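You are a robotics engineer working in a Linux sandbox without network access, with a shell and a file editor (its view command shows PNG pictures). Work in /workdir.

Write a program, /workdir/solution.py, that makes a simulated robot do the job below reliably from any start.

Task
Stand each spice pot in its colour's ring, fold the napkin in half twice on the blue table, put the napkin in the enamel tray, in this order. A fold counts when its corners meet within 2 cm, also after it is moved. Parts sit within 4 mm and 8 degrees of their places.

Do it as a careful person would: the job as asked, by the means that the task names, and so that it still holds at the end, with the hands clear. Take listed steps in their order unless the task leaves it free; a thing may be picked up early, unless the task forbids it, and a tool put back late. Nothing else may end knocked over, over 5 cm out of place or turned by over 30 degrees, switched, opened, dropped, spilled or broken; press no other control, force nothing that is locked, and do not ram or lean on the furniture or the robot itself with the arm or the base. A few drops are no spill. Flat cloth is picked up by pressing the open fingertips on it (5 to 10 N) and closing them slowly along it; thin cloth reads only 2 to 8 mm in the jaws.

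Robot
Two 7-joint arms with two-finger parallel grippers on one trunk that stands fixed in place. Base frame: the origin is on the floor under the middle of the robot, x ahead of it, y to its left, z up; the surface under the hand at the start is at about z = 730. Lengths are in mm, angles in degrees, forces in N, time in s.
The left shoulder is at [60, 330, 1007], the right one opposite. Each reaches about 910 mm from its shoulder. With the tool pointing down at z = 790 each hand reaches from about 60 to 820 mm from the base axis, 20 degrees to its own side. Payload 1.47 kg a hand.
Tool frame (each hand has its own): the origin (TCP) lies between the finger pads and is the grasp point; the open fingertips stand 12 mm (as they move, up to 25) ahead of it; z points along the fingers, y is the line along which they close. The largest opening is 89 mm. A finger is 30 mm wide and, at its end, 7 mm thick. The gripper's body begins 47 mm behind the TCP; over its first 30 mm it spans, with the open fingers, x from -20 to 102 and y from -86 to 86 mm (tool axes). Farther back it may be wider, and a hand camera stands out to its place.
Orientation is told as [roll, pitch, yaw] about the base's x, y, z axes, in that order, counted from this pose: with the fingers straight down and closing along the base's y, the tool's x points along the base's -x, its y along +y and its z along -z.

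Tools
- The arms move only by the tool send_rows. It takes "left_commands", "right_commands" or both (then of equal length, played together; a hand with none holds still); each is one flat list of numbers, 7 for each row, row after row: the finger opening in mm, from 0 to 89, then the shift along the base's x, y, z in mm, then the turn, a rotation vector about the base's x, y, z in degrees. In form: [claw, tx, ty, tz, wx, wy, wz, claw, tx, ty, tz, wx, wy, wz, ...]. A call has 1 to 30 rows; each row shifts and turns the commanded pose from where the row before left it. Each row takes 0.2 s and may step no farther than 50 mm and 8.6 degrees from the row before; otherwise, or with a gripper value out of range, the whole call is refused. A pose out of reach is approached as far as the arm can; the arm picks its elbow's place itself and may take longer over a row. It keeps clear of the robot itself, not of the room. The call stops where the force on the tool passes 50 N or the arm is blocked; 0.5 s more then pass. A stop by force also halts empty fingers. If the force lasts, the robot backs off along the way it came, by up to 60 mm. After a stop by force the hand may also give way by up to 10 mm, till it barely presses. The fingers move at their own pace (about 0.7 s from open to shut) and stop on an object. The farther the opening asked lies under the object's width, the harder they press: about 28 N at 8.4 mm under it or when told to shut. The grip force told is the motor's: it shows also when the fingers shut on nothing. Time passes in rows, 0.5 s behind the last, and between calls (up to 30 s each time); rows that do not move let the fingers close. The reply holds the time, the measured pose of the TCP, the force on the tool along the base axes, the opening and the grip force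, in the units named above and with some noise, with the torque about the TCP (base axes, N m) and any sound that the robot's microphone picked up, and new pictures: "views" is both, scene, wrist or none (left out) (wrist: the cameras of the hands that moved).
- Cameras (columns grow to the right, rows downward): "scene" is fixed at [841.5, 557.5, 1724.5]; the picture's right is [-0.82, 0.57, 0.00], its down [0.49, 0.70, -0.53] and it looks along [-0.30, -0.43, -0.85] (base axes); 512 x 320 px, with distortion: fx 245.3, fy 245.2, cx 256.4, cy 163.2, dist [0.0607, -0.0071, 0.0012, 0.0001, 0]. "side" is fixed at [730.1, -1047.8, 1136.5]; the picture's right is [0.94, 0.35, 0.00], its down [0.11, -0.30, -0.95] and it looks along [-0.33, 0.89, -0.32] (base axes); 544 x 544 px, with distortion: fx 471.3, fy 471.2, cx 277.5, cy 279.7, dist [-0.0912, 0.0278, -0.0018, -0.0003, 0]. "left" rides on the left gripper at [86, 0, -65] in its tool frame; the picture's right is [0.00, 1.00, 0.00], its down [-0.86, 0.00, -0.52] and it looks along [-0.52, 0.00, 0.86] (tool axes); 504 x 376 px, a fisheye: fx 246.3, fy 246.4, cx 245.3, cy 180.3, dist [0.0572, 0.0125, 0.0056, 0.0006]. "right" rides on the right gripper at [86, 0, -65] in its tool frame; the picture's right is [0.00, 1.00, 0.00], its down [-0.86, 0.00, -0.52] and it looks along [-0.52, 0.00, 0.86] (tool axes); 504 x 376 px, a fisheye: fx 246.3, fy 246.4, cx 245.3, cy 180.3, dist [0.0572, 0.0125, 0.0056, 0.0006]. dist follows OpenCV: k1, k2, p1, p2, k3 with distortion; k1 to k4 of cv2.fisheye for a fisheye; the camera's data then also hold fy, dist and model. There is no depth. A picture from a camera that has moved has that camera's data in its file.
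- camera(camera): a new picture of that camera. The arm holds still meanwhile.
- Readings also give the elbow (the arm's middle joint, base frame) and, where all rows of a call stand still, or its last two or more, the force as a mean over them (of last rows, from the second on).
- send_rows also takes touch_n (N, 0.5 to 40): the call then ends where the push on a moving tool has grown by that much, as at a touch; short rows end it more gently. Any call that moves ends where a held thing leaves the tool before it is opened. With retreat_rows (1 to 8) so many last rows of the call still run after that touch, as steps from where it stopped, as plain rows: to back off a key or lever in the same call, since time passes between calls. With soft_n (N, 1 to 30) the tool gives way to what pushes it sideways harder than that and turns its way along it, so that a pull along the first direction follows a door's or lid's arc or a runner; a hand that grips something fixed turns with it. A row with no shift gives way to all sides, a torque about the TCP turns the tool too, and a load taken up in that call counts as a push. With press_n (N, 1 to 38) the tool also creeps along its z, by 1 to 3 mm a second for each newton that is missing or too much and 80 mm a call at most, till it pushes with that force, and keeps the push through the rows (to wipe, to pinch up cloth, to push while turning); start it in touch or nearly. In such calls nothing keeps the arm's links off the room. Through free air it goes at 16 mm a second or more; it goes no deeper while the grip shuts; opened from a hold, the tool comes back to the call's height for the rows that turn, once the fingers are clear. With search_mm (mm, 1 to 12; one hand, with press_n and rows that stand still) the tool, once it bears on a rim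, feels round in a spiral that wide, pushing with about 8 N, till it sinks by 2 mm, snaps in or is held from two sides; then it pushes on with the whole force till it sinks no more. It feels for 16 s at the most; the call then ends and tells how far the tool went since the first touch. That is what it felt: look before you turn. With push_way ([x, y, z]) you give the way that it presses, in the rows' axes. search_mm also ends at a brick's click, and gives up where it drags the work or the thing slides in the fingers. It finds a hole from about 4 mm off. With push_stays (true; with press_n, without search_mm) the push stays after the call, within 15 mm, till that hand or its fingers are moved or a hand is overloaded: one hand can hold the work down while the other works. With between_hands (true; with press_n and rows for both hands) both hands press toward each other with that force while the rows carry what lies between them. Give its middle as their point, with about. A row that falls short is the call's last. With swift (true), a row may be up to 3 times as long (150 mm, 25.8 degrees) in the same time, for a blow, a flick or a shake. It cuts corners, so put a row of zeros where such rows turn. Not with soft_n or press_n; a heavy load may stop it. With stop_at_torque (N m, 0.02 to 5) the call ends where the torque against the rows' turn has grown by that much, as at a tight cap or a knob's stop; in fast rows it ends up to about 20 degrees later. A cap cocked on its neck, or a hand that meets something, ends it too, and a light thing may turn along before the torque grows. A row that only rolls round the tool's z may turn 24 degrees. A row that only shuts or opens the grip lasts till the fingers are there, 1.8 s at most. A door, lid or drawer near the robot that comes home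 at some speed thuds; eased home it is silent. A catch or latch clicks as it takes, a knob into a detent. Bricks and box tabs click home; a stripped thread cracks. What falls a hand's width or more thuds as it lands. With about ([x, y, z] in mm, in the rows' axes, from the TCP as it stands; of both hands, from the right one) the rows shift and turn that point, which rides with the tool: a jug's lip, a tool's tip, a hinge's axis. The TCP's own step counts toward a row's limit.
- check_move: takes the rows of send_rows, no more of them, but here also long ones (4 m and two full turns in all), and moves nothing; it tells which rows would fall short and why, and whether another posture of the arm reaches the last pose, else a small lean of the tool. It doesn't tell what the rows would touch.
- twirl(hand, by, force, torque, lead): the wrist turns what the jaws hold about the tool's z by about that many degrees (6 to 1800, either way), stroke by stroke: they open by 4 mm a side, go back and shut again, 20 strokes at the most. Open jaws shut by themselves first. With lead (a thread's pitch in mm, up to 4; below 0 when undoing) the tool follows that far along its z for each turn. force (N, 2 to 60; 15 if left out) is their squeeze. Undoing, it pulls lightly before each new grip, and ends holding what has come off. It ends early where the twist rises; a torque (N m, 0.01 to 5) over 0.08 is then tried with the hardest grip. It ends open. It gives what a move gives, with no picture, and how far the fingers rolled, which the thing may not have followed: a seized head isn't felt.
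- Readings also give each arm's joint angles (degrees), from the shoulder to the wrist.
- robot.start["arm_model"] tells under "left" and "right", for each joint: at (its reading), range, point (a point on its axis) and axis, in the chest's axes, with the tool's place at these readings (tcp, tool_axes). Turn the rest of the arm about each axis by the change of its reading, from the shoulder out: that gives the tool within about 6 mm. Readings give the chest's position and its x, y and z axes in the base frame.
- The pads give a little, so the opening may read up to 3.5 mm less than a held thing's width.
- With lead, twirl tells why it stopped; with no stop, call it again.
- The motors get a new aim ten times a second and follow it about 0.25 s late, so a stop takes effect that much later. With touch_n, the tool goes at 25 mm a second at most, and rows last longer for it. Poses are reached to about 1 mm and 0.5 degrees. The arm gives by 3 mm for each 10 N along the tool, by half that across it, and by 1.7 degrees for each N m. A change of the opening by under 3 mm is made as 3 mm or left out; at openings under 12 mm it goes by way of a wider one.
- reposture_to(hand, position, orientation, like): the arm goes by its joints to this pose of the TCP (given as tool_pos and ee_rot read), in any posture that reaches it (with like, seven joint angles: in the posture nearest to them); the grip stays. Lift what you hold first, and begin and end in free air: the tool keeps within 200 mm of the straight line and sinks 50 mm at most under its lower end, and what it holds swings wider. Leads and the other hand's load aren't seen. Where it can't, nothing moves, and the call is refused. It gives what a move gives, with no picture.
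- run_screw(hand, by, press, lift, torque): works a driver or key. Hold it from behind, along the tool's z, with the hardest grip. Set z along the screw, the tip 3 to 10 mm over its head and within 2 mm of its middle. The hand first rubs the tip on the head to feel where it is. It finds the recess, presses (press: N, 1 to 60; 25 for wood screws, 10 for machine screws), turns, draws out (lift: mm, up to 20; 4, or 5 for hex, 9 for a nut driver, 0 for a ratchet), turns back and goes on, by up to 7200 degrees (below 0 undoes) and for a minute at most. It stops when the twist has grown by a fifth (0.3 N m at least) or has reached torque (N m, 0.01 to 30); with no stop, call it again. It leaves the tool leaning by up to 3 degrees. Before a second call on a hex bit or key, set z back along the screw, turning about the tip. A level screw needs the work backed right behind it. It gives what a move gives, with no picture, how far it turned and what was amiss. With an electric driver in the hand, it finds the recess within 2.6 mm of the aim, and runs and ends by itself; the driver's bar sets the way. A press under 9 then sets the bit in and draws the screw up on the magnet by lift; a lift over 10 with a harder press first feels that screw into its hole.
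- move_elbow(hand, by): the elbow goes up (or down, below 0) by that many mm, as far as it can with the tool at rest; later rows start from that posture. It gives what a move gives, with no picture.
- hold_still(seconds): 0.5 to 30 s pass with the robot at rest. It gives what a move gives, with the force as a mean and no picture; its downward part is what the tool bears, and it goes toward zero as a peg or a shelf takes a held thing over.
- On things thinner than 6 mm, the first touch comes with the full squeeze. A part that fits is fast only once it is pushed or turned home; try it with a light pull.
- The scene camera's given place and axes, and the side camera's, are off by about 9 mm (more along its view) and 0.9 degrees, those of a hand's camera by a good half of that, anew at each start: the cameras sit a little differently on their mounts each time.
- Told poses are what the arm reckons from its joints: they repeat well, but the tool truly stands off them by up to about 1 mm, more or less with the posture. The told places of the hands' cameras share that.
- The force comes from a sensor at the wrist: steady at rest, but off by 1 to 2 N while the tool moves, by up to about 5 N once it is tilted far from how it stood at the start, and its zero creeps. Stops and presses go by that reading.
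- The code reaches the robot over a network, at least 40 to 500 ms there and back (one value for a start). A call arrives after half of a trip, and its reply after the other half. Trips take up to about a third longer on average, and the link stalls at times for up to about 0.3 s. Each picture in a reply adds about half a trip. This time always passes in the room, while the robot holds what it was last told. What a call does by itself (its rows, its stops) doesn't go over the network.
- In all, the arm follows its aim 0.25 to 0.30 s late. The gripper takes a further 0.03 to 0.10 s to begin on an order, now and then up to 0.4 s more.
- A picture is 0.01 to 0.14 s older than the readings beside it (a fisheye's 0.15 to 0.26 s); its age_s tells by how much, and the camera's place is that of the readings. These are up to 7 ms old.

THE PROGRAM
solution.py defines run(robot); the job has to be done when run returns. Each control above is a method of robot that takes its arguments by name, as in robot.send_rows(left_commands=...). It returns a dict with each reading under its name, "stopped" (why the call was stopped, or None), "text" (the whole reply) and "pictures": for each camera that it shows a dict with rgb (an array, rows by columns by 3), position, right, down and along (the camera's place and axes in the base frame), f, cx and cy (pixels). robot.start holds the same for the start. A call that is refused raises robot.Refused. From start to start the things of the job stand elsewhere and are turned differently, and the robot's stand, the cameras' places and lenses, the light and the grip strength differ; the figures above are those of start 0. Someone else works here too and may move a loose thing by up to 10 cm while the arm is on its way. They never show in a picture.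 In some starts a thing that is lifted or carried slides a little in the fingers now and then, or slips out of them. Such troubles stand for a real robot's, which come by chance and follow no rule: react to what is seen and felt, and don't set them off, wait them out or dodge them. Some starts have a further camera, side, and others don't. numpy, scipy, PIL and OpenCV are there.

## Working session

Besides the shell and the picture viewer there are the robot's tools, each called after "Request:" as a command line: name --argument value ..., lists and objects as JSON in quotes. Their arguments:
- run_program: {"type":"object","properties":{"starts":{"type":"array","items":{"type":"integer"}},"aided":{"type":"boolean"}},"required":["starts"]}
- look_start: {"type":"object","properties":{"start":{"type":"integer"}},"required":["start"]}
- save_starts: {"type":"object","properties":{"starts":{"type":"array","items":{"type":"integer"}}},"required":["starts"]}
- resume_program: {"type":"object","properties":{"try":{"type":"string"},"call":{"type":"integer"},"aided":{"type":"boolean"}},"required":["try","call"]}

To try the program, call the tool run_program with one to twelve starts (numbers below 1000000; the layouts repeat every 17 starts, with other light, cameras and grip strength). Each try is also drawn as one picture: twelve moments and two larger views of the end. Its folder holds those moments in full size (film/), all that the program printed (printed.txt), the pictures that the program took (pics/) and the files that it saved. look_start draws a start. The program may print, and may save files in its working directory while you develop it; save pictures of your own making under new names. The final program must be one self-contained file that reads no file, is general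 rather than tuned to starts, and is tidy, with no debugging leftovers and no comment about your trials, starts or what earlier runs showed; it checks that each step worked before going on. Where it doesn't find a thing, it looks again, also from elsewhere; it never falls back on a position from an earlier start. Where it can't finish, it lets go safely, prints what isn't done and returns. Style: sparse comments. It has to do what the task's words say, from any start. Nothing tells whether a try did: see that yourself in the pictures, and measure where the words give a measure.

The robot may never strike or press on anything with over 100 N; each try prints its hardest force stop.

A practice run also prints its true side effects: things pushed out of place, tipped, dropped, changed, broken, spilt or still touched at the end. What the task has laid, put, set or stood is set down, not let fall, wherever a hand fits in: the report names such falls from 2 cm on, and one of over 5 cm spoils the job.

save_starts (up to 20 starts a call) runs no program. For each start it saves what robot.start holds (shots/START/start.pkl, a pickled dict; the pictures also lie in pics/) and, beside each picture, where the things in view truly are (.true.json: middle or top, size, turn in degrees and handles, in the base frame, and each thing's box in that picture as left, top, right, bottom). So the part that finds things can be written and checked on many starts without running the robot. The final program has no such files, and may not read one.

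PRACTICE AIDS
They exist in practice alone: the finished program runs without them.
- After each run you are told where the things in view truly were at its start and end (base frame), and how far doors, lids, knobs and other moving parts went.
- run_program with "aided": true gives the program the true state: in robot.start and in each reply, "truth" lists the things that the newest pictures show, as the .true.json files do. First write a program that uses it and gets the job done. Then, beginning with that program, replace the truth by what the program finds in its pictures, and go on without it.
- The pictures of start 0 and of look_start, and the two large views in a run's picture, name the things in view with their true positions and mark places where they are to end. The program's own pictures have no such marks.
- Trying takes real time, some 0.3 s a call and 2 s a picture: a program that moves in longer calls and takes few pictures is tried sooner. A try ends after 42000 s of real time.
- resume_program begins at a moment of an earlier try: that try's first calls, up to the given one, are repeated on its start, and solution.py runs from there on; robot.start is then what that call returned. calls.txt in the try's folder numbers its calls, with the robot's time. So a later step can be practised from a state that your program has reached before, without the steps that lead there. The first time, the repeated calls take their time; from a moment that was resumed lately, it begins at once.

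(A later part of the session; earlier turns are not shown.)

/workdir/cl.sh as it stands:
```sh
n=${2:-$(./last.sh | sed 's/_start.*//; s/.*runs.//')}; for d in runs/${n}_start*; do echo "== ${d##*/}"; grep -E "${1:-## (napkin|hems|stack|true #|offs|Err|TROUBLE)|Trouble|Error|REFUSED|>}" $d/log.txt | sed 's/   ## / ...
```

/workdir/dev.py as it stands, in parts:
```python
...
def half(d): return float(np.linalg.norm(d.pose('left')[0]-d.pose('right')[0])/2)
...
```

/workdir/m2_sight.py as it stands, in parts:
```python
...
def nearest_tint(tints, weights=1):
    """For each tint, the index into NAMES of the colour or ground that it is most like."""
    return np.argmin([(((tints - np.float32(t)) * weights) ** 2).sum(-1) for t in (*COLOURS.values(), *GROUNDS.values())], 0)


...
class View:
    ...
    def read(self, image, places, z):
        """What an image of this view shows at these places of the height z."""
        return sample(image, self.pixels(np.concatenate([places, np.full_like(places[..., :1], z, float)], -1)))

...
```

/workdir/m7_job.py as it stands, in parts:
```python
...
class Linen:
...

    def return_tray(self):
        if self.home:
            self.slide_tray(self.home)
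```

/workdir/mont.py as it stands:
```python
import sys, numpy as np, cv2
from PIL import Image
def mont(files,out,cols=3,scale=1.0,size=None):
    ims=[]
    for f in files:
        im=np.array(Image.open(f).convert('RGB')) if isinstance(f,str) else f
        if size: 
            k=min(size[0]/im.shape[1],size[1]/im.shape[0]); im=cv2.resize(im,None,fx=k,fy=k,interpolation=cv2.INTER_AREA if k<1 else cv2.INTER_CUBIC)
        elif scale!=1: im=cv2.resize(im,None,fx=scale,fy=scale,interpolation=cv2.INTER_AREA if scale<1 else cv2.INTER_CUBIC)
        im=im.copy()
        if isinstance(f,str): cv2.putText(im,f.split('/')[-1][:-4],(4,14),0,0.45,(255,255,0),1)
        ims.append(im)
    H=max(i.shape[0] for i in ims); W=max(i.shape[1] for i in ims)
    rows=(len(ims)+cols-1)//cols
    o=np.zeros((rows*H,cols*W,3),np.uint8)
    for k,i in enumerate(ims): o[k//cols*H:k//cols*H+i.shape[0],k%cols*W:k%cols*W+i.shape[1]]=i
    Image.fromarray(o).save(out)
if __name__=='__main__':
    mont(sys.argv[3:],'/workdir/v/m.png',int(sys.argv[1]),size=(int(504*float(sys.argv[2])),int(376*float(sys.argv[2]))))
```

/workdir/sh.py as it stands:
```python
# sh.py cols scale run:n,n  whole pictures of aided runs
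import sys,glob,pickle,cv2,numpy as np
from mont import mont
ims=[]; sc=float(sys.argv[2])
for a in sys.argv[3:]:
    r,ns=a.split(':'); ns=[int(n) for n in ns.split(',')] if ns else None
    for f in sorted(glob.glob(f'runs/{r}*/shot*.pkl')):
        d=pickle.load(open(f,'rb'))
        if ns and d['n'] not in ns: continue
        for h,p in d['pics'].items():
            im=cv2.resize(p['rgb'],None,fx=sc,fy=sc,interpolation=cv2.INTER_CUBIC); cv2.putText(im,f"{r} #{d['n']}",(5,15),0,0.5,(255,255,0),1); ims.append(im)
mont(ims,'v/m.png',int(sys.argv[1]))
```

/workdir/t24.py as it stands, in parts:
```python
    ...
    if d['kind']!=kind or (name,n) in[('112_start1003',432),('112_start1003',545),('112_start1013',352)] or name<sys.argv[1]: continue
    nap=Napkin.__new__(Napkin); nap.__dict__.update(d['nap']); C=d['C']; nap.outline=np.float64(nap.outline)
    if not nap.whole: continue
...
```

```bash
cd /workdir && sed -n '88,108p;195,215p;293,308p;399,456p' runs/140_start2009/log.txt | sed 's/array//g; s/np.float64//g; s/np.float32//g; s/ q\[.*//; s/ T\[.*//' | cut -c1-150 | grep -vE "repo|send  1s"; python3 sh.py 3 1.0 140_start2009:373,377 140_start1029:137,141,187
```

```text
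   ## --- blue
78 camera {'camera': 'right'}
   ## pot blue 0.78 [ 597.9 -298.5  758. ] 0.43 3.5161277393457415 0
79 send  2s t146  |r [ 598 -298  820] y-176 F[0 0 0] gap47.6 g0
80 send touch_n=4 3s t148  |r [ 600 -298  776] y-176 F[0 0 0] gap47.6 g0
81 camera {'camera': 'right'}
   ## between 0.87 1.2
82 send  2s t150  |r [ 599 -298  776] y-176 F[0 0 0] gap29.6 g24
83 send  3s t152  |r [ 600 -298  890] y-176 F[0 0 0] gap29.6 g24
84 send  4s t155  |r [ 327 -230  890] y173 F[0 0 0] gap29.6 g23
85 camera {'camera': 'right'}
   ## stand [ 389.6 -183.6    6. ] [ 389.6 -182.9    6. ]
86 send  3s t157  |r [ 384 -237  867] y173 F[0 0 0] gap29.6 g24
87 send touch_n=3 8s t162 stopped in row 2 (right hand): the force on the tool changed |r [ 382 -236  788] y173 F[0 0 1] gap29.6 g24
   ## depth 1.0
88 send  2s t163  |r [ 383 -236  788] y173 F[0 0 0] gap39.6 g0
89 send  2s t165  |r [ 382 -236  890] y173 F[0 0 0] gap39.6 g0
90 send  2s t166  |r [ 382 -236  890] y173 F[0 0 0] gap88.0 g0
91 camera {'camera': 'right'}
   ## --- yellow
159 camera {'camera': 'right'}
   ## pot yellow 0.76 [ 519.  -450.3  758. ] 0.43 -14.632568833974519 0
160 send  2s t295  |r [ 520 -450  820] y165 F[0 0 0] gap48.0 g0
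161 send touch_n=4 3s t298  |r [ 519 -450  776] y165 F[0 0 0] gap48.0 g0
162 camera {'camera': 'right'}
   ## between 0.84 0.8
163 send  2s t300  |r [ 519 -450  776] y165 F[0 0 1] gap29.6 g22
164 send  3s t302  |r [ 519 -450  889] y165 F[0 0 0] gap29.6 g23
165 send  4s t305 stopped in row 10 (right hand): the held thing left the tool |r [ 365 -271  890] y-131 F[0 0 0] gap20.0 g0
     > heard: thud
Trouble: a pot was lost on its way
166 send  3s t307  |r [ 365 -271  891] y-131 F[0 0 0] gap40.0 g0
167 send  2s t309  |r [ 365 -271  891] y-131 F[0 0 0] gap88.4 g0
   ## --- yellow
169 camera {'camera': 'right'}
171 camera {'camera': 'right'}
   ## pot yellow 0.77 [ 525.6 -394.5  758. ] 0.41 -7.992168266455135 0
244 send  2s t450  |r [ 527 -394  820] y172 F[0 0 1] gap48.0 g0
245 send touch_n=4 3s t452  |r [ 526 -395  776] y172 F[0 0 1] gap48.0 g0
246 camera {'camera': 'right'}
   ## between 0.85 0.6
247 send  2s t454  |r [ 526 -395  776] y172 F[0 0 1] gap29.6 g23
248 send  3s t456  |r [ 526 -395  890] y172 F[0 0 0] gap29.6 g22
249 send  4s t458 stopped in row 9 (right hand): the held thing left the tool; |r [ 372 -261  890] y-130 F[0 0 0] gap20.0 g0
     > heard: thud
Trouble: a pot was lost on its way
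250 send  2s t460  |r [ 372 -261  890] y-130 F[0 0 0] gap40.0 g0
251 send  2s t462  |r [ 372 -261  890] y-130 F[0 0 0] gap88.4 g0
   ## --- yellow
253 camera {'camera': 'right'}
   ## depth 0.6000000000000227
337 send  3s t620  |r [ 340 -165  788] y-109 F[0 0 1] gap39.6 g0
338 send  2s t622  |r [ 339 -164  890] y-109 F[0 0 0] gap39.6 g0
339 send  2s t624  |r [ 339 -164  889] y-109 F[0 0 0] gap87.6 g0
340 camera {'camera': 'right'}
342 camera {'camera': 'right'}
344 camera {'camera': 'right'}
   ## stand [ 392.7 -183.2    6. ] [ 392.7 -183.2    6. ]
346 camera {'camera': 'right'}
348 camera {'camera': 'right'}
   ## --- blue
350 camera {'camera': 'right'}
352 camera {'camera': 'right'}
   ## stand [ 390.8 -181.5    3.3] [ 390.1 -183.3    3. ]
354 camera {'camera': 'right'}
356 camera {'camera': 'right'}
358 camera {'camera': 'right'}
360 camera {'camera': 'right'}
362 camera {'camera': 'right'}
364 camera {'camera': 'right'}
366 camera {'camera': 'right'}
368 camera {'camera': 'right'}
370 camera {'camera': 'right'}
   ## stand [ 390.2 -181.2    6.5] [ 389.6 -181.4    6. ]
373 camera {'camera': 'right'}
377 camera {'camera': 'right'}
   ## located blue ((0.5148957), ([ 375.7, -212.8,  758. ]), ([0., 0., 1.])) 2
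378 send  3s t683  |r [ 389 -170  890] y-86 F[0 0 0] gap87.6 g0
381 send  2s t691  |r [ 376 -212  837] y-0 F[0 0 1] gap44.0 g0
382 send touch_n=4 3s t693 stopped in row 1 (right hand): the force on the tool changed |r [ 376 -212  822] y0 F[0 0 2] gap44.0 g1
Trouble: the fingers did not get round the blue pot
383 send  3s t694  |r [ 376 -212  822] y0 F[0 0 1] gap44.0 g0
384 send  2s t696  |r [ 376 -213  890] y-0 F[0 0 0] gap43.6 g0
385 send  2s t697  |r [ 376 -213  890] y-0 F[0 0 0] gap88.0 g0
   ## --- blue
```

View /workdir/v/m.png

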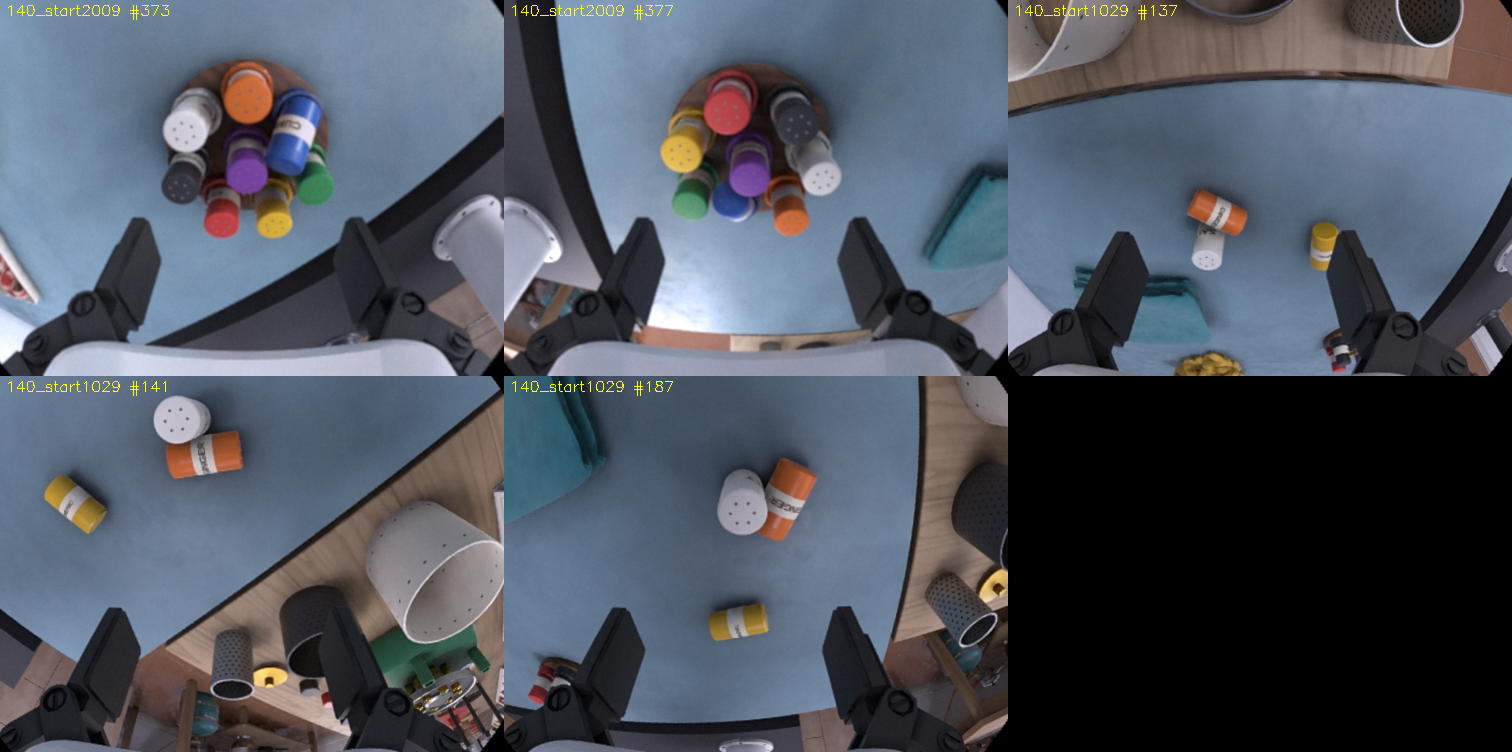

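```bash
cd /workdir && for s in 1031:280:312 1021:453:485; do IFS=: read a b c <<< "$s"; echo == $a; awk -v b=$b -v c=$c '/^[0-9]+ /{n=$1} n>=b+5 && n<=c' runs/140_start$a/log.txt | sed 's/array//g; s/np.float64//g; s/np.float32//g; s/ q\[[^]]*\] e[-0-9]*//g; s/  */ /g' | cut -c1-210 | grep -v repo; done
```

```text
== 1031
285 camera {'camera': 'left'}
 ## napkin ((0.51), np.True_, [[315, 202], [481, 212], [484, -134], [315, -151]])
 NAP #285 [[481, 212, 732], [486, 198, 731], [484, -133, 731], [482, -130, 731]] 0.52 747.0 d [14, 331, 3, 342, 345, 328]
 ## half [165.9 345.6 170.3 353.6]
 ## parting [ 1.2 12.9] 0
 ## parting [-0.4 1.7] 0
 ## offs see_half #285 [[5, -14, -1], [2, -3, 0]] max 345
288 send 4s t524 |l [470 194 862] y-178 F[0 0 0] gap54.8 g0 T[-70 -30 -10] |r [327 188 863] y2 F[ 0 -1 -1] gap54.8 g0 T[90 40 20]
289 send touch_n=10 13s t529 |l [470 196 756] y-178 F[ 0 1 -1] gap54.8 g0 T[-120 -20 0] |r [328 190 757] y2 F[ 0 0 -1] gap54.8 g0 T[40 50 20]
290 send press_n=9 8s t531 |l [470 194 752] y-178 F[-3 0 10] gap55.9 g2 T[-210 70 -10] |r [328 191 753] y2 F[-1 -2 9] gap55.9 g3 T[-300 -10 -20]
291 send press_n=9 24s t534 |l [471 170 757] y-178 F[-3 2 9] gap1.9 g9 T[-70 120 -20] |r [331 168 756] y2 F[2 2 8] gap4.8 g5 T[ 70 -10 30]
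292 send 16s t537 |l [470 170 761] y-178 F[-1 0 0] gap1.9 g8 T[-130 40 -10] |r [329 165 756] y2 F[1 0 0] gap5.2 g5 T[ 30 -30 20]
293 camera {'camera': 'left'}
 ## beside 0.46479058
294 send press_n=8 13s t538 |l [470 170 757] y-178 F[-4 2 8] gap1.9 g8 T[-50 90 -20] |r [330 166 756] y2 F[ 2 -2 9] gap5.2 g5 T[-30 -10 0]
295 send press_n=8 27s t543 |l [470 208 746] y-178 F[-1 -1 7] gap79.2 g3 T[-340 10 0] |r [327 204 747] y3 F[ 1 -2 8] gap78.8 g3 T[-170 80 20]
296 send 5s t544 stopped in row 3 (left hand): the held thing left the tool; |l [468 209 804] y-178 F[ 0 1 -1] gap78.1 g0 T[-120 -10 -10] |r [327 204 803] y3 F[ 0 0 -1] gap77.7 g0 T[20 50 20]
Trouble: the fingers caught only the upper layer
297 send 2s t546 |l [469 210 804] y-178 F[ 0 1 -1] gap78.1 g0 T[-120 30 -10]
298 send 2s t547 |l [468 209 880] y-178 F[ 0 1 -1] gap78.1 g0 T[-120 30 0]
299 send 1s t548 |r [327 204 803] y3 F[ 0 0 -1] gap77.7 g0 T[50 30 20]
300 send 1s t549 |r [326 203 880] y3 F[ 0 -1 -1] gap77.7 g0 T[80 10 20]
302 send 1s t555 |l [469 210 880] y-178 F[0 0 0] gap88.1 g0 T[-70 10 0]
303 send 1s t556 |l [468 210 890] y-178 F[ 0 1 -1] gap88.1 g0 T[-130 20 0]
305 camera {'camera': 'left'}
 ## napkin ((0.48), np.True_, [[322, 207], [477, 246], [501, -98], [332, -124]])
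 NAP #305 [[478, 246, 731], [477, 205, 737], [500, -98, 731], [498, -94, 731]] 0.5 749.0 d [41, 303, 4, 340, 344, 299]
 ## half [160. 344.6 170.6 330.5]
 ## parting [17.8 10.9] 18
 ## parting [0.6 1.2] 0
 ## offs see_half #305 [[-1, -41, 6], [2, -4, 0]] max 345
Trouble: the first fold's corners do not meet
306 send 2s t562 |l [ 334 35 1005] y180 F[ 0 1 -1] gap88.1 g0 T[-130 -10 -40]
307 send 2s t563 |r [ 330 -400 1000] y90 F[ 0 0 -1] gap77.7 g0 T[30 60 30]
309 camera {'camera': 'left'}
 ## napkin ((0.5), np.True_, [[318, 206], [477, 244], [499, -99], [325, -124]])
 NAP #309 [[478, 246, 731], [477, 205, 737], [500, -98, 731], [498, -94, 731]] 0.5 749.0 d [41, 303, 4, 340, 344, 299]
 ## edge [[474.0, 246.0], [500.0, -97.0]] [[444.0, 222.0], [466.0, -89.0]] [-164, -176]
312 send 2s t572 |l [444 221 864] y-74 F[ 0 0 -1] gap46.2 g0 T[-90 10 0] |r [466 -90 864] y94 F[ 0 -1 -1] gap45.5 g0 T[80 60 20]
== 1021
458 camera {'camera': 'left'}
 ## napkin ((0.51), np.True_, [[284, 262], [447, 270], [448, -83], [280, -92]])
 NAP #458 [[445, 269, 731], [451, 252, 731], [449, -81, 734], [446, -71, 731]] 0.51 748.0 d [18, 333, 10, 340, 350, 323]
 ## half [163.5 352.8 169.1 354.4]
 ## parting [ 1.1 15.9] 0
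 ## parting [ 0.1 -1.2] 0
 ## offs see_half #458 [[6, -17, 0], [3, -10, 3]] max 350
461 send 6s t843 |l [436 253 862] y-179 F[0 0 0] gap54.7 g0 T[ 70 -50 -20] |r [294 250 863] y1 F[1 0 0] gap55.7 g0 T[ 20 120 0]
462 send touch_n=10 14s t849 |l [436 254 757] y-178 F[0 0 0] gap54.7 g0 T[ 10 -50 -20] |r [294 250 756] y1 F[0 0 0] gap55.7 g0 T[ 0 60 0]
463 send press_n=9 7s t851 |l [437 252 752] y-179 F[-2 -1 10] gap56.0 g3 T[-130 70 -10] |r [294 252 753] y1 F[ 0 -2 9] gap56.4 g2 T[-300 60 -40]
464 send press_n=9 26s t854 |l [438 228 756] y-178 F[0 2 8] gap3.2 g9 T[-80 90 -40] |r [295 229 757] y1 F[1 2 9] gap5.5 g3 T[-30 -30 20]
465 send 15s t857 |l [437 228 760] y-178 F[0 0 0] gap2.1 g5 T[-10 -20 -20] |r [295 226 759] y1 F[ 1 -1 4] gap2.1 g28 T[ 20 80 -20]
466 camera {'camera': 'left'}
 ## beside 0.4465585
467 send press_n=8 10s t859 |l [438 227 756] y-179 F[-2 1 10] gap1.5 g5 T[ 0 50 -40] |r [295 226 758] y1 F[ 0 -2 8] gap2.1 g28 T[-80 80 -10]
468 send press_n=8 24s t863 |l [437 265 747] y-178 F[ 0 -3 8] gap79.2 g2 T[-190 120 -10] |r [294 264 747] y1 F[ 1 -2 8] gap78.5 g3 T[-230 20 20]
469 send 7s t865 |l [435 266 823] y-178 F[0 0 0] gap78.1 g0 T[-20 -50 -10] |r [294 264 823] y1 F[1 0 0] gap77.1 g0 T[ 30 120 -10]
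Trouble: the fingers caught only the upper layer
470 send 2s t866 |l [435 266 823] y-178 F[0 0 0] gap78.1 g0 T[ 10 -40 -20]
471 send 2s t868 |l [436 266 881] y-178 F[0 0 0] gap78.1 g0 T[ 30 60 -20]
472 send 2s t869 |r [293 264 823] y1 F[1 0 0] gap77.1 g0 T[ 0 140 0]
473 send 2s t870 |r [293 264 879] y1 F[1 0 0] gap77.1 g0 T[-30 110 10]
475 send 2s t876 |l [436 266 881] y-178 F[0 0 0] gap88.0 g0 T[-40 -20 -20]
476 send 1s t877 |l [436 266 889] y-178 F[ 0 0 -1] gap88.0 g0 T[-40 -20 -30]
478 camera {'camera': 'left'}
 ## napkin ((0.49), np.True_, [[288, 258], [445, 288], [463, -62], [294, -78]])
 NAP #478 [[443, 288, 731], [449, 244, 732], [463, -61, 734], [461, -51, 731]] 0.5 749.0 d [44, 305, 10, 339, 349, 295]
 ## half [160.4 351.3 169. 336.7]
 ## parting [19. 13.5] 23
 ## parting [-0.6 -1.2] 0
 ## offs see_half #478 [[6, -44, 1], [2, -10, 3]] max 350
Trouble: the first fold's corners do not meet
479 send 4s t884 |l [ 299 92 1005] y-180 F[0 0 0] gap88.0 g0 T[ 50 -100 0]
480 send 2s t885 |r [ 330 -400 1000] y90 F[1 0 0] gap77.1 g0 T[ 50 100 0]
482 camera {'camera': 'left'}
 ## napkin ((0.51), np.True_, [[287, 259], [445, 288], [461, -61], [288, -76]])
 NAP #482 [[443, 288, 731], [449, 244, 732], [463, -61, 734], [461, -51, 731]] 0.5 749.0 d [44, 305, 10, 339, 349, 295]
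 ## edge [[447.0, 286.0], [459.0, -62.0]] [[413.0, 264.0], [429.0, -48.0]] [-178, -178]
485 send 3s t896 |l [414 264 864] y-88 F[0 0 0] gap46.0 g0 T[ 10 -20 -20] |r [430 -49 865] y92 F[1 0 0] gap46.4 g0 T[ 30 80 -10]
```

```bash
cd /workdir && for d in runs/140_start* runs/129_start*; do echo -n "${d##*t} "; grep -m1 -B5 "## beside" $d/log.txt | grep -E "send|beside" | tail -4 | sed 's/.*t[0-9]* *|l//; s/|r.*//; s/ y-*[0-9]*//; s/  */ /g' | tr '\n' ';' ; echo; done
```

```text
1020  [438 270 752] F[ 0 -2 8] gap55.2 g2 T[-170 90 -10] ; [438 247 756] F[-1 2 9] gap3.2 g8 T[ 70 130 -20] ; [437 246 760] F[-2 0 0] gap2.8 g7 T[ 90 110 -10] ; ## beside -0.03396096;
1021  [437 252 752] F[-2 -1 10] gap56.0 g3 T[-130 70 -10] ; [438 228 756] F[0 2 8] gap3.2 g9 T[-80 90 -40] ; [437 228 760] F[0 0 0] gap2.1 g5 T[-10 -20 -20] ; ## beside 0.4465585;
1022  [435 165 752] F[-2 -2 8] gap56.8 g2 T[-210 -100 -60] ; [437 142 756] F[-1 1 7] gap3.2 g5 T[-50 -70 0] ; [436 142 760] F[0 0 0] gap2.8 g5 T[-50 -60 -10] ; ## beside -0.025529336;
1024  [438 260 753] F[-1 -1 8] gap56.2 g2 T[-290 40 -30] ; [439 236 757] F[-1 2 9] gap2.7 g5 T[ 50 60 -40] ; [437 236 760] F[0 0 0] gap2.3 g4 T[ 70 -20 -10] ; ## beside -0.08971302;
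1025  [437 193 753] F[-1 -1 8] gap55.6 g2 T[-180 -40 10] ; [438 170 757] F[-2 2 9] gap2.8 g9 T[-10 60 0] ; [437 170 761] F[0 0 0] gap2.4 g7 T[ 0 -20 10] ; ## beside -0.021891752;
1026  [438 196 752] F[-2 -1 11] gap56.8 g3 T[-190 90 -10] ; [440 172 756] F[0 2 8] gap2.4 g6 T[-30 120 -40] ; [438 172 760] F[0 0 0] gap2.4 g5 T[-20 0 -10] ; ## beside -0.08401735;
1027  [471 321 753] F[-1 -1 7] gap55.7 g2 T[-100 120 20] ; [473 298 757] F[0 1 7] gap4.4 g3 T[-20 70 0] ; [472 298 761] F[ 0 -1 0] gap2.4 g28 T[100 90 0] ; ## beside -0.03322845;
1028  [429 191 752] F[-1 -1 9] gap56.1 g2 T[-40 60 -60] ; [430 168 757] F[-2 2 11] gap10.9 g25 T[ 10 90 -50] ; [428 169 760] F[ 0 -1 0] gap10.9 g24 T[120 70 -20] ; ## beside -0.025742609;
1029  [434 321 752] F[-2 -2 9] gap56.0 g2 T[-150 110 -30] ; [436 299 756] F[-1 2 10] gap2.3 g13 T[ 0 210 -20] ; [435 299 760] F[0 0 0] gap2.0 g11 T[60 50 0] ; ## beside -0.029677415;
1030  [436 284 753] F[ 0 -1 8] gap55.5 g2 T[-290 0 40] ; [437 262 757] F[-2 3 9] gap6.5 g4 T[-150 90 -20] ; [435 261 762] F[-1 0 1] gap1.5 g27 T[-200 50 -20] ; ## beside -0.031784844;
1031  [470 194 752] F[-3 0 10] gap55.9 g2 T[-210 70 -10] ; [471 170 757] F[-3 2 9] gap1.9 g9 T[-70 120 -20] ; [470 170 761] F[-1 0 0] gap1.9 g8 T[-130 40 -10] ; ## beside 0.46479058;
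2009  [430 257 752] F[-2 0 9] gap56.0 g2 T[-260 30 -10] ; [431 235 756] F[-1 2 9] gap3.2 g8 T[-90 80 -10] ; [430 234 760] F[0 1 0] gap2.8 g7 T[-100 30 10] ; ## beside -0.023436569;
740 
741 
742 
743 
744 
745 
746 
747 
748 
749 
750 
751 
```

```bash
cd /workdir && cat > t41.py <<'E'
import glob,re,numpy as np
rows=[]
for f in sorted(glob.glob('runs/*/log.txt')):
    r=int(f.split('/')[1][:3])
    if r<95: continue
    L=open(f).read().split('\n'); half=None; miss=None
    for i,l in enumerate(L):
        m=re.search(r'offs (\w+) #\d+ (\[\[.*\]\]) max (\d+)',l)
        if '## beside' in l and float(l.split()[-1])>0.2 and half: rows.append((half[0][1],f.split('/')[1],half,'MISS',None)); half=None
        if not m: continue
        v=eval(m[2])
        if m[1]=='see_half': half=v
        elif m[1]=='quartered' and half: rows.append((half[0][1],f.split('/')[1],half,[x[:2] for x in v],int(m[3]))); half=None
for r in sorted(rows,key=lambda r:r[:2]): print(r[1].replace('_start',':'),str([x[:2] for x in r[2]]).replace(' ',''),str(r[3]).replace(' ',''),r[4])
E
python3 t41.py
```

```text
129:751 [[-1,-343],[15,-319]] [[40,-22],[39,-32],[28,-35]] 50
112:1003 [[-1,-341],[-3,-334]] [[3,18],[-9,15],[-3,4]] 18
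114:627 [[8,-339],[14,-338]] [[29,-46],[55,14],[38,-6]] 65
140:2009 [[-10,-27],[11,-12]] [[18,-16],[1,-5],[10,-12]] 26
114:524 [[4,-22],[5,-8]] [[8,2],[3,-3],[0,-10]] 15
113:38 [[7,-20],[3,-10]] [[11,4],[4,-12],[2,-10]] 20
113:44 [[-1,-20],[-3,-5]] [[6,5],[-7,-3],[-3,-8]] 17
116:708 [[6,-19],[5,-7]] [[6,-2],[2,-5],[4,-8]] 9
128:722 [[7,-19],[5,-5]] [[2,-1],[-9,-1],[4,-6]] 14
129:751 [[7,-19],[4,-6]] [[-117,119],[11,-7],[4,-7]] 180
114:524 [[6,-18],[1,-9]] [[2,-8],[-2,-8],[1,-10]] 10
116:705 [[5,-18],[10,1]] [[16,-4],[13,-5],[11,-12]] 17
116:710 [[5,-18],[1,-7]] [[-16,-12],[-10,0],[-1,-11]] 20
128:725 [[7,-18],[0,-6]] [[-8,-9],[-9,-9],[0,-7]] 13
128:727 [[4,-18],[2,-6]] [[-12,-31],[-10,-26],[3,-6]] 33
128:731 [[5,-18],[1,-12]] [[7,10],[4,15],[2,-12]] 27
129:745 [[5,-18],[0,-9]] [[3,-12],[0,-10],[-1,-12]] 13
129:747 [[6,-18],[5,-3]] [[-3,-10],[-3,-12],[4,-6]] 13
140:1026 [[5,-18],[4,-7]] [[8,0],[11,2],[4,-7]] 11
112:1003 [[7,-17],[4,-1]] [[-55,98],[10,9],[-2,-3]] 114
113:42 [[5,-17],[2,-3]] [[-1,-7],[-4,-12],[2,-8]] 13
116:702 [[5,-17],[0,-7]] [[-8,-7],[-4,-5],[1,-9]] 11
129:749 [[6,-17],[1,-5]] [[-2,-13],[2,-6],[2,-11]] 13
140:1021 [[6,-17],[3,-10]] MISS None
140:1025 [[4,-17],[6,-13]] [[-13,-18],[-4,-9],[1,-14]] 22
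140:1028 [[10,-17],[6,-8]] [[17,-9],[22,-10],[5,-8]] 24
140:1029 [[5,-17],[2,-9]] [[3,-5],[4,-10],[5,-9]] 11
140:1030 [[3,-17],[1,-9]] [[8,-11],[-7,-13],[1,-10]] 15
113:34 [[5,-16],[3,-6]] [[-2,-14],[-5,-15],[2,-7]] 16
116:700 [[5,-16],[5,-9]] [[-1,3],[-6,-6],[1,-10]] 20
129:742 [[4,-16],[2,-3]] [[6,18],[-1,-8],[0,-5]] 27
129:744 [[6,-16],[2,-6]] [[13,1],[7,-1],[3,-9]] 14
140:2009 [[10,-16],[-3,-11]] [[4,-3],[5,-7],[-2,-10]] 14
112:1010 [[6,-15],[1,-1]] [[14,-2],[15,-3],[-1,-2]] 16
113:41 [[0,-15],[3,-7]] [[18,-8],[11,-8],[4,-11]] 20
114:523 [[7,-15],[4,-11]] [[6,-16],[0,-19],[4,-12]] 19
116:703 [[5,-15],[1,-3]] [[-92,99],[6,4],[0,-6]] 140
128:723 [[8,-15],[2,-5]] [[-3,-17],[-4,-11],[1,-8]] 18
128:729 [[5,-15],[1,-5]] [[10,1],[1,2],[1,-9]] 14
129:741 [[6,-15],[3,-5]] [[7,0],[7,5],[2,-7]] 17
139:751 [[7,-15],[4,-7]] [[11,-7],[10,-2],[1,-8]] 13
113:45 [[13,-14],[5,-8]] [[8,-5],[10,-3],[2,-10]] 11
116:701 [[5,-14],[0,-8]] [[8,10],[-5,-11],[0,-9]] 25
116:706 [[4,-14],[1,-6]] [[-9,65],[-1,-5],[1,-7]] 73
128:724 [[5,-14],[2,-10]] [[-9,-22],[-10,-21],[2,-11]] 24
128:726 [[4,-14],[5,-4]] [[4,-2],[-2,-5],[5,-5]] 7
129:743 [[3,-14],[0,4]] [[-1,6],[2,2],[-4,-4]] 11
140:1024 [[5,-14],[4,-3]] [[7,4],[3,1],[4,-4]] 10
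140:1031 [[5,-14],[2,-3]] MISS None
112:1013 [[9,-13],[8,-11]] [[-4,-12],[1,-8],[4,-11]] 14
114:522 [[4,-13],[1,-3]] [[-2,-38],[-9,-38],[0,-5]] 39
114:627 [[7,-13],[2,-5]] [[6,-4],[3,-6],[2,-8]] 8
116:711 [[10,-13],[7,-3]] [[-3,0],[7,-9],[8,-3]] 14
128:720 [[11,-13],[3,-4]] [[-8,-8],[-9,-11],[3,-6]] 14
128:728 [[4,-13],[-1,-4]] [[-11,-9],[-15,-18],[-2,-5]] 23
129:750 [[4,-13],[1,-3]] [[-4,-3],[-2,-6],[-2,-6]] 9
140:1022 [[3,-13],[4,-4]] [[11,-3],[7,-6],[5,-4]] 12
112:1013 [[6,-12],[0,-5]] [[28,23],[27,3],[-3,-9]] 45
113:40 [[2,-12],[5,-2]] [[8,2],[4,-2],[3,-4]] 9
114:628 [[2,-12],[2,-1]] [[7,-4],[6,-5],[1,-3]] 9
128:730 [[3,-12],[1,-4]] [[-7,-12],[-13,-12],[2,-4]] 18
129:740 [[5,-12],[1,-2]] [[8,0],[2,-2],[1,-4]] 9
129:746 [[3,-12],[3,1]] [[5,3],[0,-3],[4,-5]] 9
140:1020 [[1,-12],[-2,-1]] [[6,-2],[-5,-3],[-1,-4]] 11
140:1027 [[6,-12],[1,-3]] [[12,1],[5,-4],[1,-4]] 12
113:37 [[9,-11],[2,-10]] [[-6,-9],[-2,-16],[-1,-13]] 16
116:709 [[4,-11],[1,-1]] [[1,1],[3,-1],[0,-2]] 8
128:721 [[6,-11],[2,-3]] [[-12,-15],[-14,-15],[3,-4]] 21
129:748 [[1,-11],[2,-2]] [[-1,4],[-6,-6],[1,-5]] 13
113:39 [[4,-10],[5,6]] [[1,-2],[-6,-12],[4,3]] 18
113:43 [[7,-10],[3,-7]] [[5,-3],[-1,-10],[2,-8]] 14
114:613 [[10,-10],[7,-9]] [[8,4],[-3,-4],[6,-9]] 16
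113:36 [[3,-5],[3,-1]] [[-3,5],[-3,-2],[2,-2]] 15
113:35 [[-36,1],[-2,7]] [[-16,-28],[-60,96],[-2,3]] 132
112:1012 [[-24,6],[3,13]] [[-10,32],[-26,19],[-4,10]] 37
114:627 [[5,13],[6,12]] [[10,15],[14,28],[5,-18]] 48
140:2009 [[-11,16],[-13,15]] [[-7,7],[-15,24],[-14,3]] 29
114:524 [[-11,17],[-11,17]] [[-10,9],[-17,29],[3,14]] 34
114:628 [[-12,18],[-6,18]] [[13,-11],[1,6],[13,-12]] 24
114:522 [[-8,19],[-4,14]] [[-4,2],[-11,23],[-4,4]] 25
114:523 [[-21,27],[-10,4]] [[-6,8],[-27,36],[-3,14]] 45
114:613 [[7,333],[4,335]] [[3,-16],[-8,-32],[-2,-20]] 33
129:741 [[3,333],[-4,333]] [[7,-13],[27,-7],[16,-11]] 28
114:628 [[7,335],[-9,337]] [[4,-11],[-2,-13],[-27,-5]] 32
114:627 [[1,336],[-19,317]] [[15,-44],[11,-63],[-120,46]] 171
114:627 [[4,339],[11,319]] [[24,-31],[34,-62],[32,-60]] 71
```

```bash
cd /workdir && cat t40.py; echo ------; cat t34.py; echo -----; cat drift.py; echo ----; cat fin.py; ./cl.sh "offs (quart|ret)|## lag" 140 | sed 's/array//g' | tr '\n' ' ' | sed 's/==/\n==/g' | sed 's/offs //g; s/quartered/q/g; s/return_tray/r/; s/lag \[[^]]*\]//g' | cut -c1-330
```

```text
from spy import *
import pickle
for r,n in [(122,3),(123,10),(125,3),(132,5),(133,13),(134,5),(135,5),(124,3),(126,10),(127,10),(136,5),(137,5)]:
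    for f in sorted(glob.glob(f'runs/{r}_*/shot*.pkl')):
        d=pickle.load(open(f,'rb'))
        if d['n']!=n: continue
        v=View(d['pics']['left'],np.zeros(6),2)
        tool=v.told@np.array([[0,1,0],[-0.857,0,-0.515],[-0.515,0,0.857]]); tcp=v.place-tool@CAMERA; tip=(tcp+tool[:,2]*25)[:2]
        back=-unit(tool[:2,0]); left=across(-back)
        out=[]
        for y in (12,15,18,21,24):
            t=v.read(v.tint,tip+np.array([[x,y] for x in range(-4,13)])@[back,left],TABLE+1); out.append(np.median(t[:,0]-t[:,1]))
        print(r,n,tcp.round(),np.round(out,2).tolist())
------
import glob,re,sys
for d in sorted(glob.glob('runs/1[01]*_start*')):
    try: L=open(d+'/log.txt').read().split('\n')
    except: continue
    for i,l in enumerate(L):
        if 'offs see_half' in l:
            seg=L[i:i+70]; P=[k for k,x in enumerate(seg[:12]) if 'press_n=9' in x]
            q=[x for x in seg if 'offs quartered' in x]
            if len(P)<2 or not q or 'y-17' not in seg[P[0]] and 'y17' not in seg[P[0]] and 'y180' not in seg[P[0]] and 'y-180' not in seg[P[0]]: continue
            def f(x):
                m=re.search(r'\|l \[(.*?)\] y\S+ F\[(.*?)\] gap(\S+) g(\d+)(?: T\[(.*?)\])?',x); return m
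            a,b,c=f(seg[P[0]]),f(seg[P[1]]),f(seg[P[1]+1])
            print(d[5:].replace('_start',' '),l.split('[[')[1].split(']')[0].replace(' ',''),'| z',a[1].split()[2],'F',a[2].split()[2],'Tx',a[5].split()[0],'-> z',b[1].split()[2],'gap',b[3],c and c[3],'|',q[0].split('[[')[1].split(']')[0].replace(' ',''),q[0].split('max')[1])
-----
import glob,re,sys,numpy as np,json
np.set_printoptions(precision=0,suppress=True,linewidth=200)
D=[]
for r in sys.argv[1:]:
  for d in sorted(glob.glob(f'runs/{r}_start*')):
    L=open(d+'/log.txt').read().split('\n'); last=None; sq=False
    for l in L:
        if 'press_n=4' in l: sq=True
        if 'offs see_half' in l: sq=False; last=None
        if 'offs quartered' in l:
            o=np.array(json.loads(l[l.index('[['):l.index(']]')+2]))[:,:2]; m=int(l.split('max')[1])
            if sq and last:
                t=np.stack([.19*o[:,0]-.98*o[:,1],.98*o[:,0]+.19*o[:,1]],1); sq=False
                print(d[5:],last[2],l.split()[3],last[1],'->',m,'table',last[0].ravel(),'drift',(t-last[0]).ravel().round().astype(int)); D.append((t-last[0]).ravel()); last=None
            else: last=(o,m,l.split()[3])
print(np.median(D,0),np.std(D,0))
----
import numpy as np,re,glob,pickle,sys
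np.set_printoptions(precision=1,suppress=True,linewidth=200)
R115={2000:(-104,[(565,164),(566,170),(561,162),(564,165)]),2001:(-115,[(691,313),(680,310),(684,316),(686,315)]),2002:(-89,[(610,244),(607,236),(605,232),(607,239)]),2003:(-98,[(764,109),(749,96),(754,97),(752,104)]),2004:(-99,[(714,229),(710,225),(713,217),(721,216)]),2005:(-88,[(604,199),(599,190),(598,190),(601,197)]),2007:(-70,[(578,212),(579,209),(580,210),(580,216)]),2008:(-103,[(577,43),(571,38),(584,31),(589,42)]),2009:(-54,[(741,344),(738,331),(739,335),(737,337)]),2010:(-86,[(572,290),(562,283),(563,284),(565,289)]),2011:(-64,[(801,387),(799,375),(773,390),(773,393)])}
def rows(D):
    out=[]
    for k,(yaw,C) in D.items():
        a=np.radians(yaw+90); C=np.array(C,float)[:,:2]@np.array([[np.cos(a),-np.sin(a)],[np.sin(a),np.cos(a)]])*[1,-1]
        o=np.r_[C[0]-C[1],C[2]-C[3],(C[0]+C[1]-C[2]-C[3])/2,np.linalg.norm(C[:,None]-C,axis=2).max()]; print(k,o.round()); out.append(o)
    out=np.array(out); out=out[out[:,-1]<25]; print('mean',out.mean(0)); print('sd  ',out.std(0))
print('u = outward across fold 2, v = outward across fold 1: c0-c1, c2-c3, top-bottom')
if len(sys.argv)<2: rows(R115)
for pat in sys.argv[1:]:
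    D={}
    for r in sorted(glob.glob(f'runs/{pat}*')):
        T=pickle.load(open(sorted(glob.glob(r+'/shot*.pkl'))[-1],'rb'))['truth']; D[r[5:]]=(T['linen tray']['yaw'],T['napkin']['own_corners'])
    rows(D)

== 140_start1020  [15.1 39.7] [ 5.1 -0. ] -9  [11.6 36.1] [ 1.6 -4.3] -12 q #316 [[6,-2,1],[-5,-3,1],[-1,-4,0]] max 11 q #346 [[2,-3,3],[-2,6,1],[-4,3,0]] max 10 r #358 [[1,2,4],[-6,-4,1],[-4,-6,0]] max 10 
== 140_start1021 r #975 [[41,133,4],[346,156,4],[331,-54,4]] max 380 
== 140_start1022  [12.7 38.1] [ 2.7 -3.7] -4 q #333 [[11,-3,3],[7,-6,2],[5,-4,1]] max 12 q #363 [[6,-10,2],[-3,-3,3],[-3,-1,1]] max 13 r #375 [[10,0,2],[1,-5,2],[-1,-5,1]] max 12 
== 140_start1024  [11.7 43.6] [ 1.7 -3.8] -3 q #333 [[7,4,6],[3,1,2],[4,-4,0]] max 10 q #363 [[7,-15,6],[1,-4,1],[-5,-2,1]] max 18 r #375 [[14,5,9],[3,0,1],[2,-6,0]] max 19 
== 140_start1025  [-1.5 61.8] [-11.5 11.9] 15  [ 7.2 48.8] [-2.8 -9.9] 6  [ 7.5 55.3] [-2.5 -8.4] 11  [ 9.5 60.2] [-0.5 -7.2] 12 q #428 [[-13,-18,2],[-4,-9,4],[1,-14,3]] max 22 q #458 [[-17,2,5],[-14,3,3],[-14,-3,4]] max 18 r #470 [[2,-16,5],[0,-15,4],[6,-12,4]] max 17 
== 140_start1026  [18.4 49. ] [ 8.4 23.3] 6  [10.5 26.4] [0.5 2.8] -11  [12.7 37.8] [ 2.7 14. ] -6 q #304 [[8,0,1],[11,2,1],[4,-7,1]] max 11 q #334 [[3,-10,1],[1,-11,0],[-11,-1,1]] max 17 r #346 [[9,-4,1],[9,-6,0],[-6,-9,0]] max 16 
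== 140_start1027  [ 5.5 49.4] [-4.5 -1.5] -2 q #376 [[12,1,2],[5,-4,1],[1,-4,1]] max 12 q #406 [[7,-7,2],[0,0,2],[-3,1,0]] max 13 r #418 [[6,5,2],[0,-1,1],[-2,-4,0]] max 12 
== 140_start1028  [ 8.9 41.6] [-1.1 0.5] -8 q #421 [[17,-9,3],[22,-10,1],[5,-8,1]] max 24 q #451 [[10,-20,4],[1,-16,1],[-7,-3,1]] max 24 r #463 [[20,4,6],[15,-3,2],[1,-8,1]] max 23 
== 140_start1029  [ 9.9 48.3] [-0.1 30.5] 19  [ 2.4 46.4] [-7.6 10.9] 5  [12.4 31.3] [2.4 8.1] -2 q #800 [[3,-5,4],[4,-10,1],[5,-9,0]] max 11 q #830 [[-7,4,3],[-12,7,3],[-11,2,0]] max 14 r #842 [[-6,-4,3],[-12,-8,3],[-7,-9,0]] max 15 
== 140_start1030  [ 8.2 47. ] [-1.8 8.8] 5  [11.8 41.6] [ 1.8 -7.5] -5 q #328 [[8,-11,2],[-7,-13,2],[1,-10,1]] max 15 q #358 [[-1,-6,1],[-12,9,1],[-8,0,0]] max 19 r #370 [[3,-4,2],[-14,-7,1],[-5,-8,0]] max 17 
== 140_start1031 r #719 [[311,-75,4],[228,-292,5],[-78,-319,0]] max 459 
== 140_start2009  [ 4.5 56. ] [-5.5 14.6] 13  [10.7 43.3] [0.7 1.3] 1 q #737 [[4,-3,11],[5,-7,1],[-2,-10,0]] max 14  [-8.2 50.3] [-18.2 4.9] 6  [ 6.4 52.5] [ -3.6 -12.1] 2  [ 5. 61.] [-5. -0.8] 7  [ 8. 59.9] [-2. -1.] 6 q #879 [[-7,7,-3],[-15,24,-5],[-14,3,4]] max 29  [ 6.4 52.4] [-3.6 -7.6] 0 q #1159 [[18,-16,11],[1,-5,2],[10,-
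```

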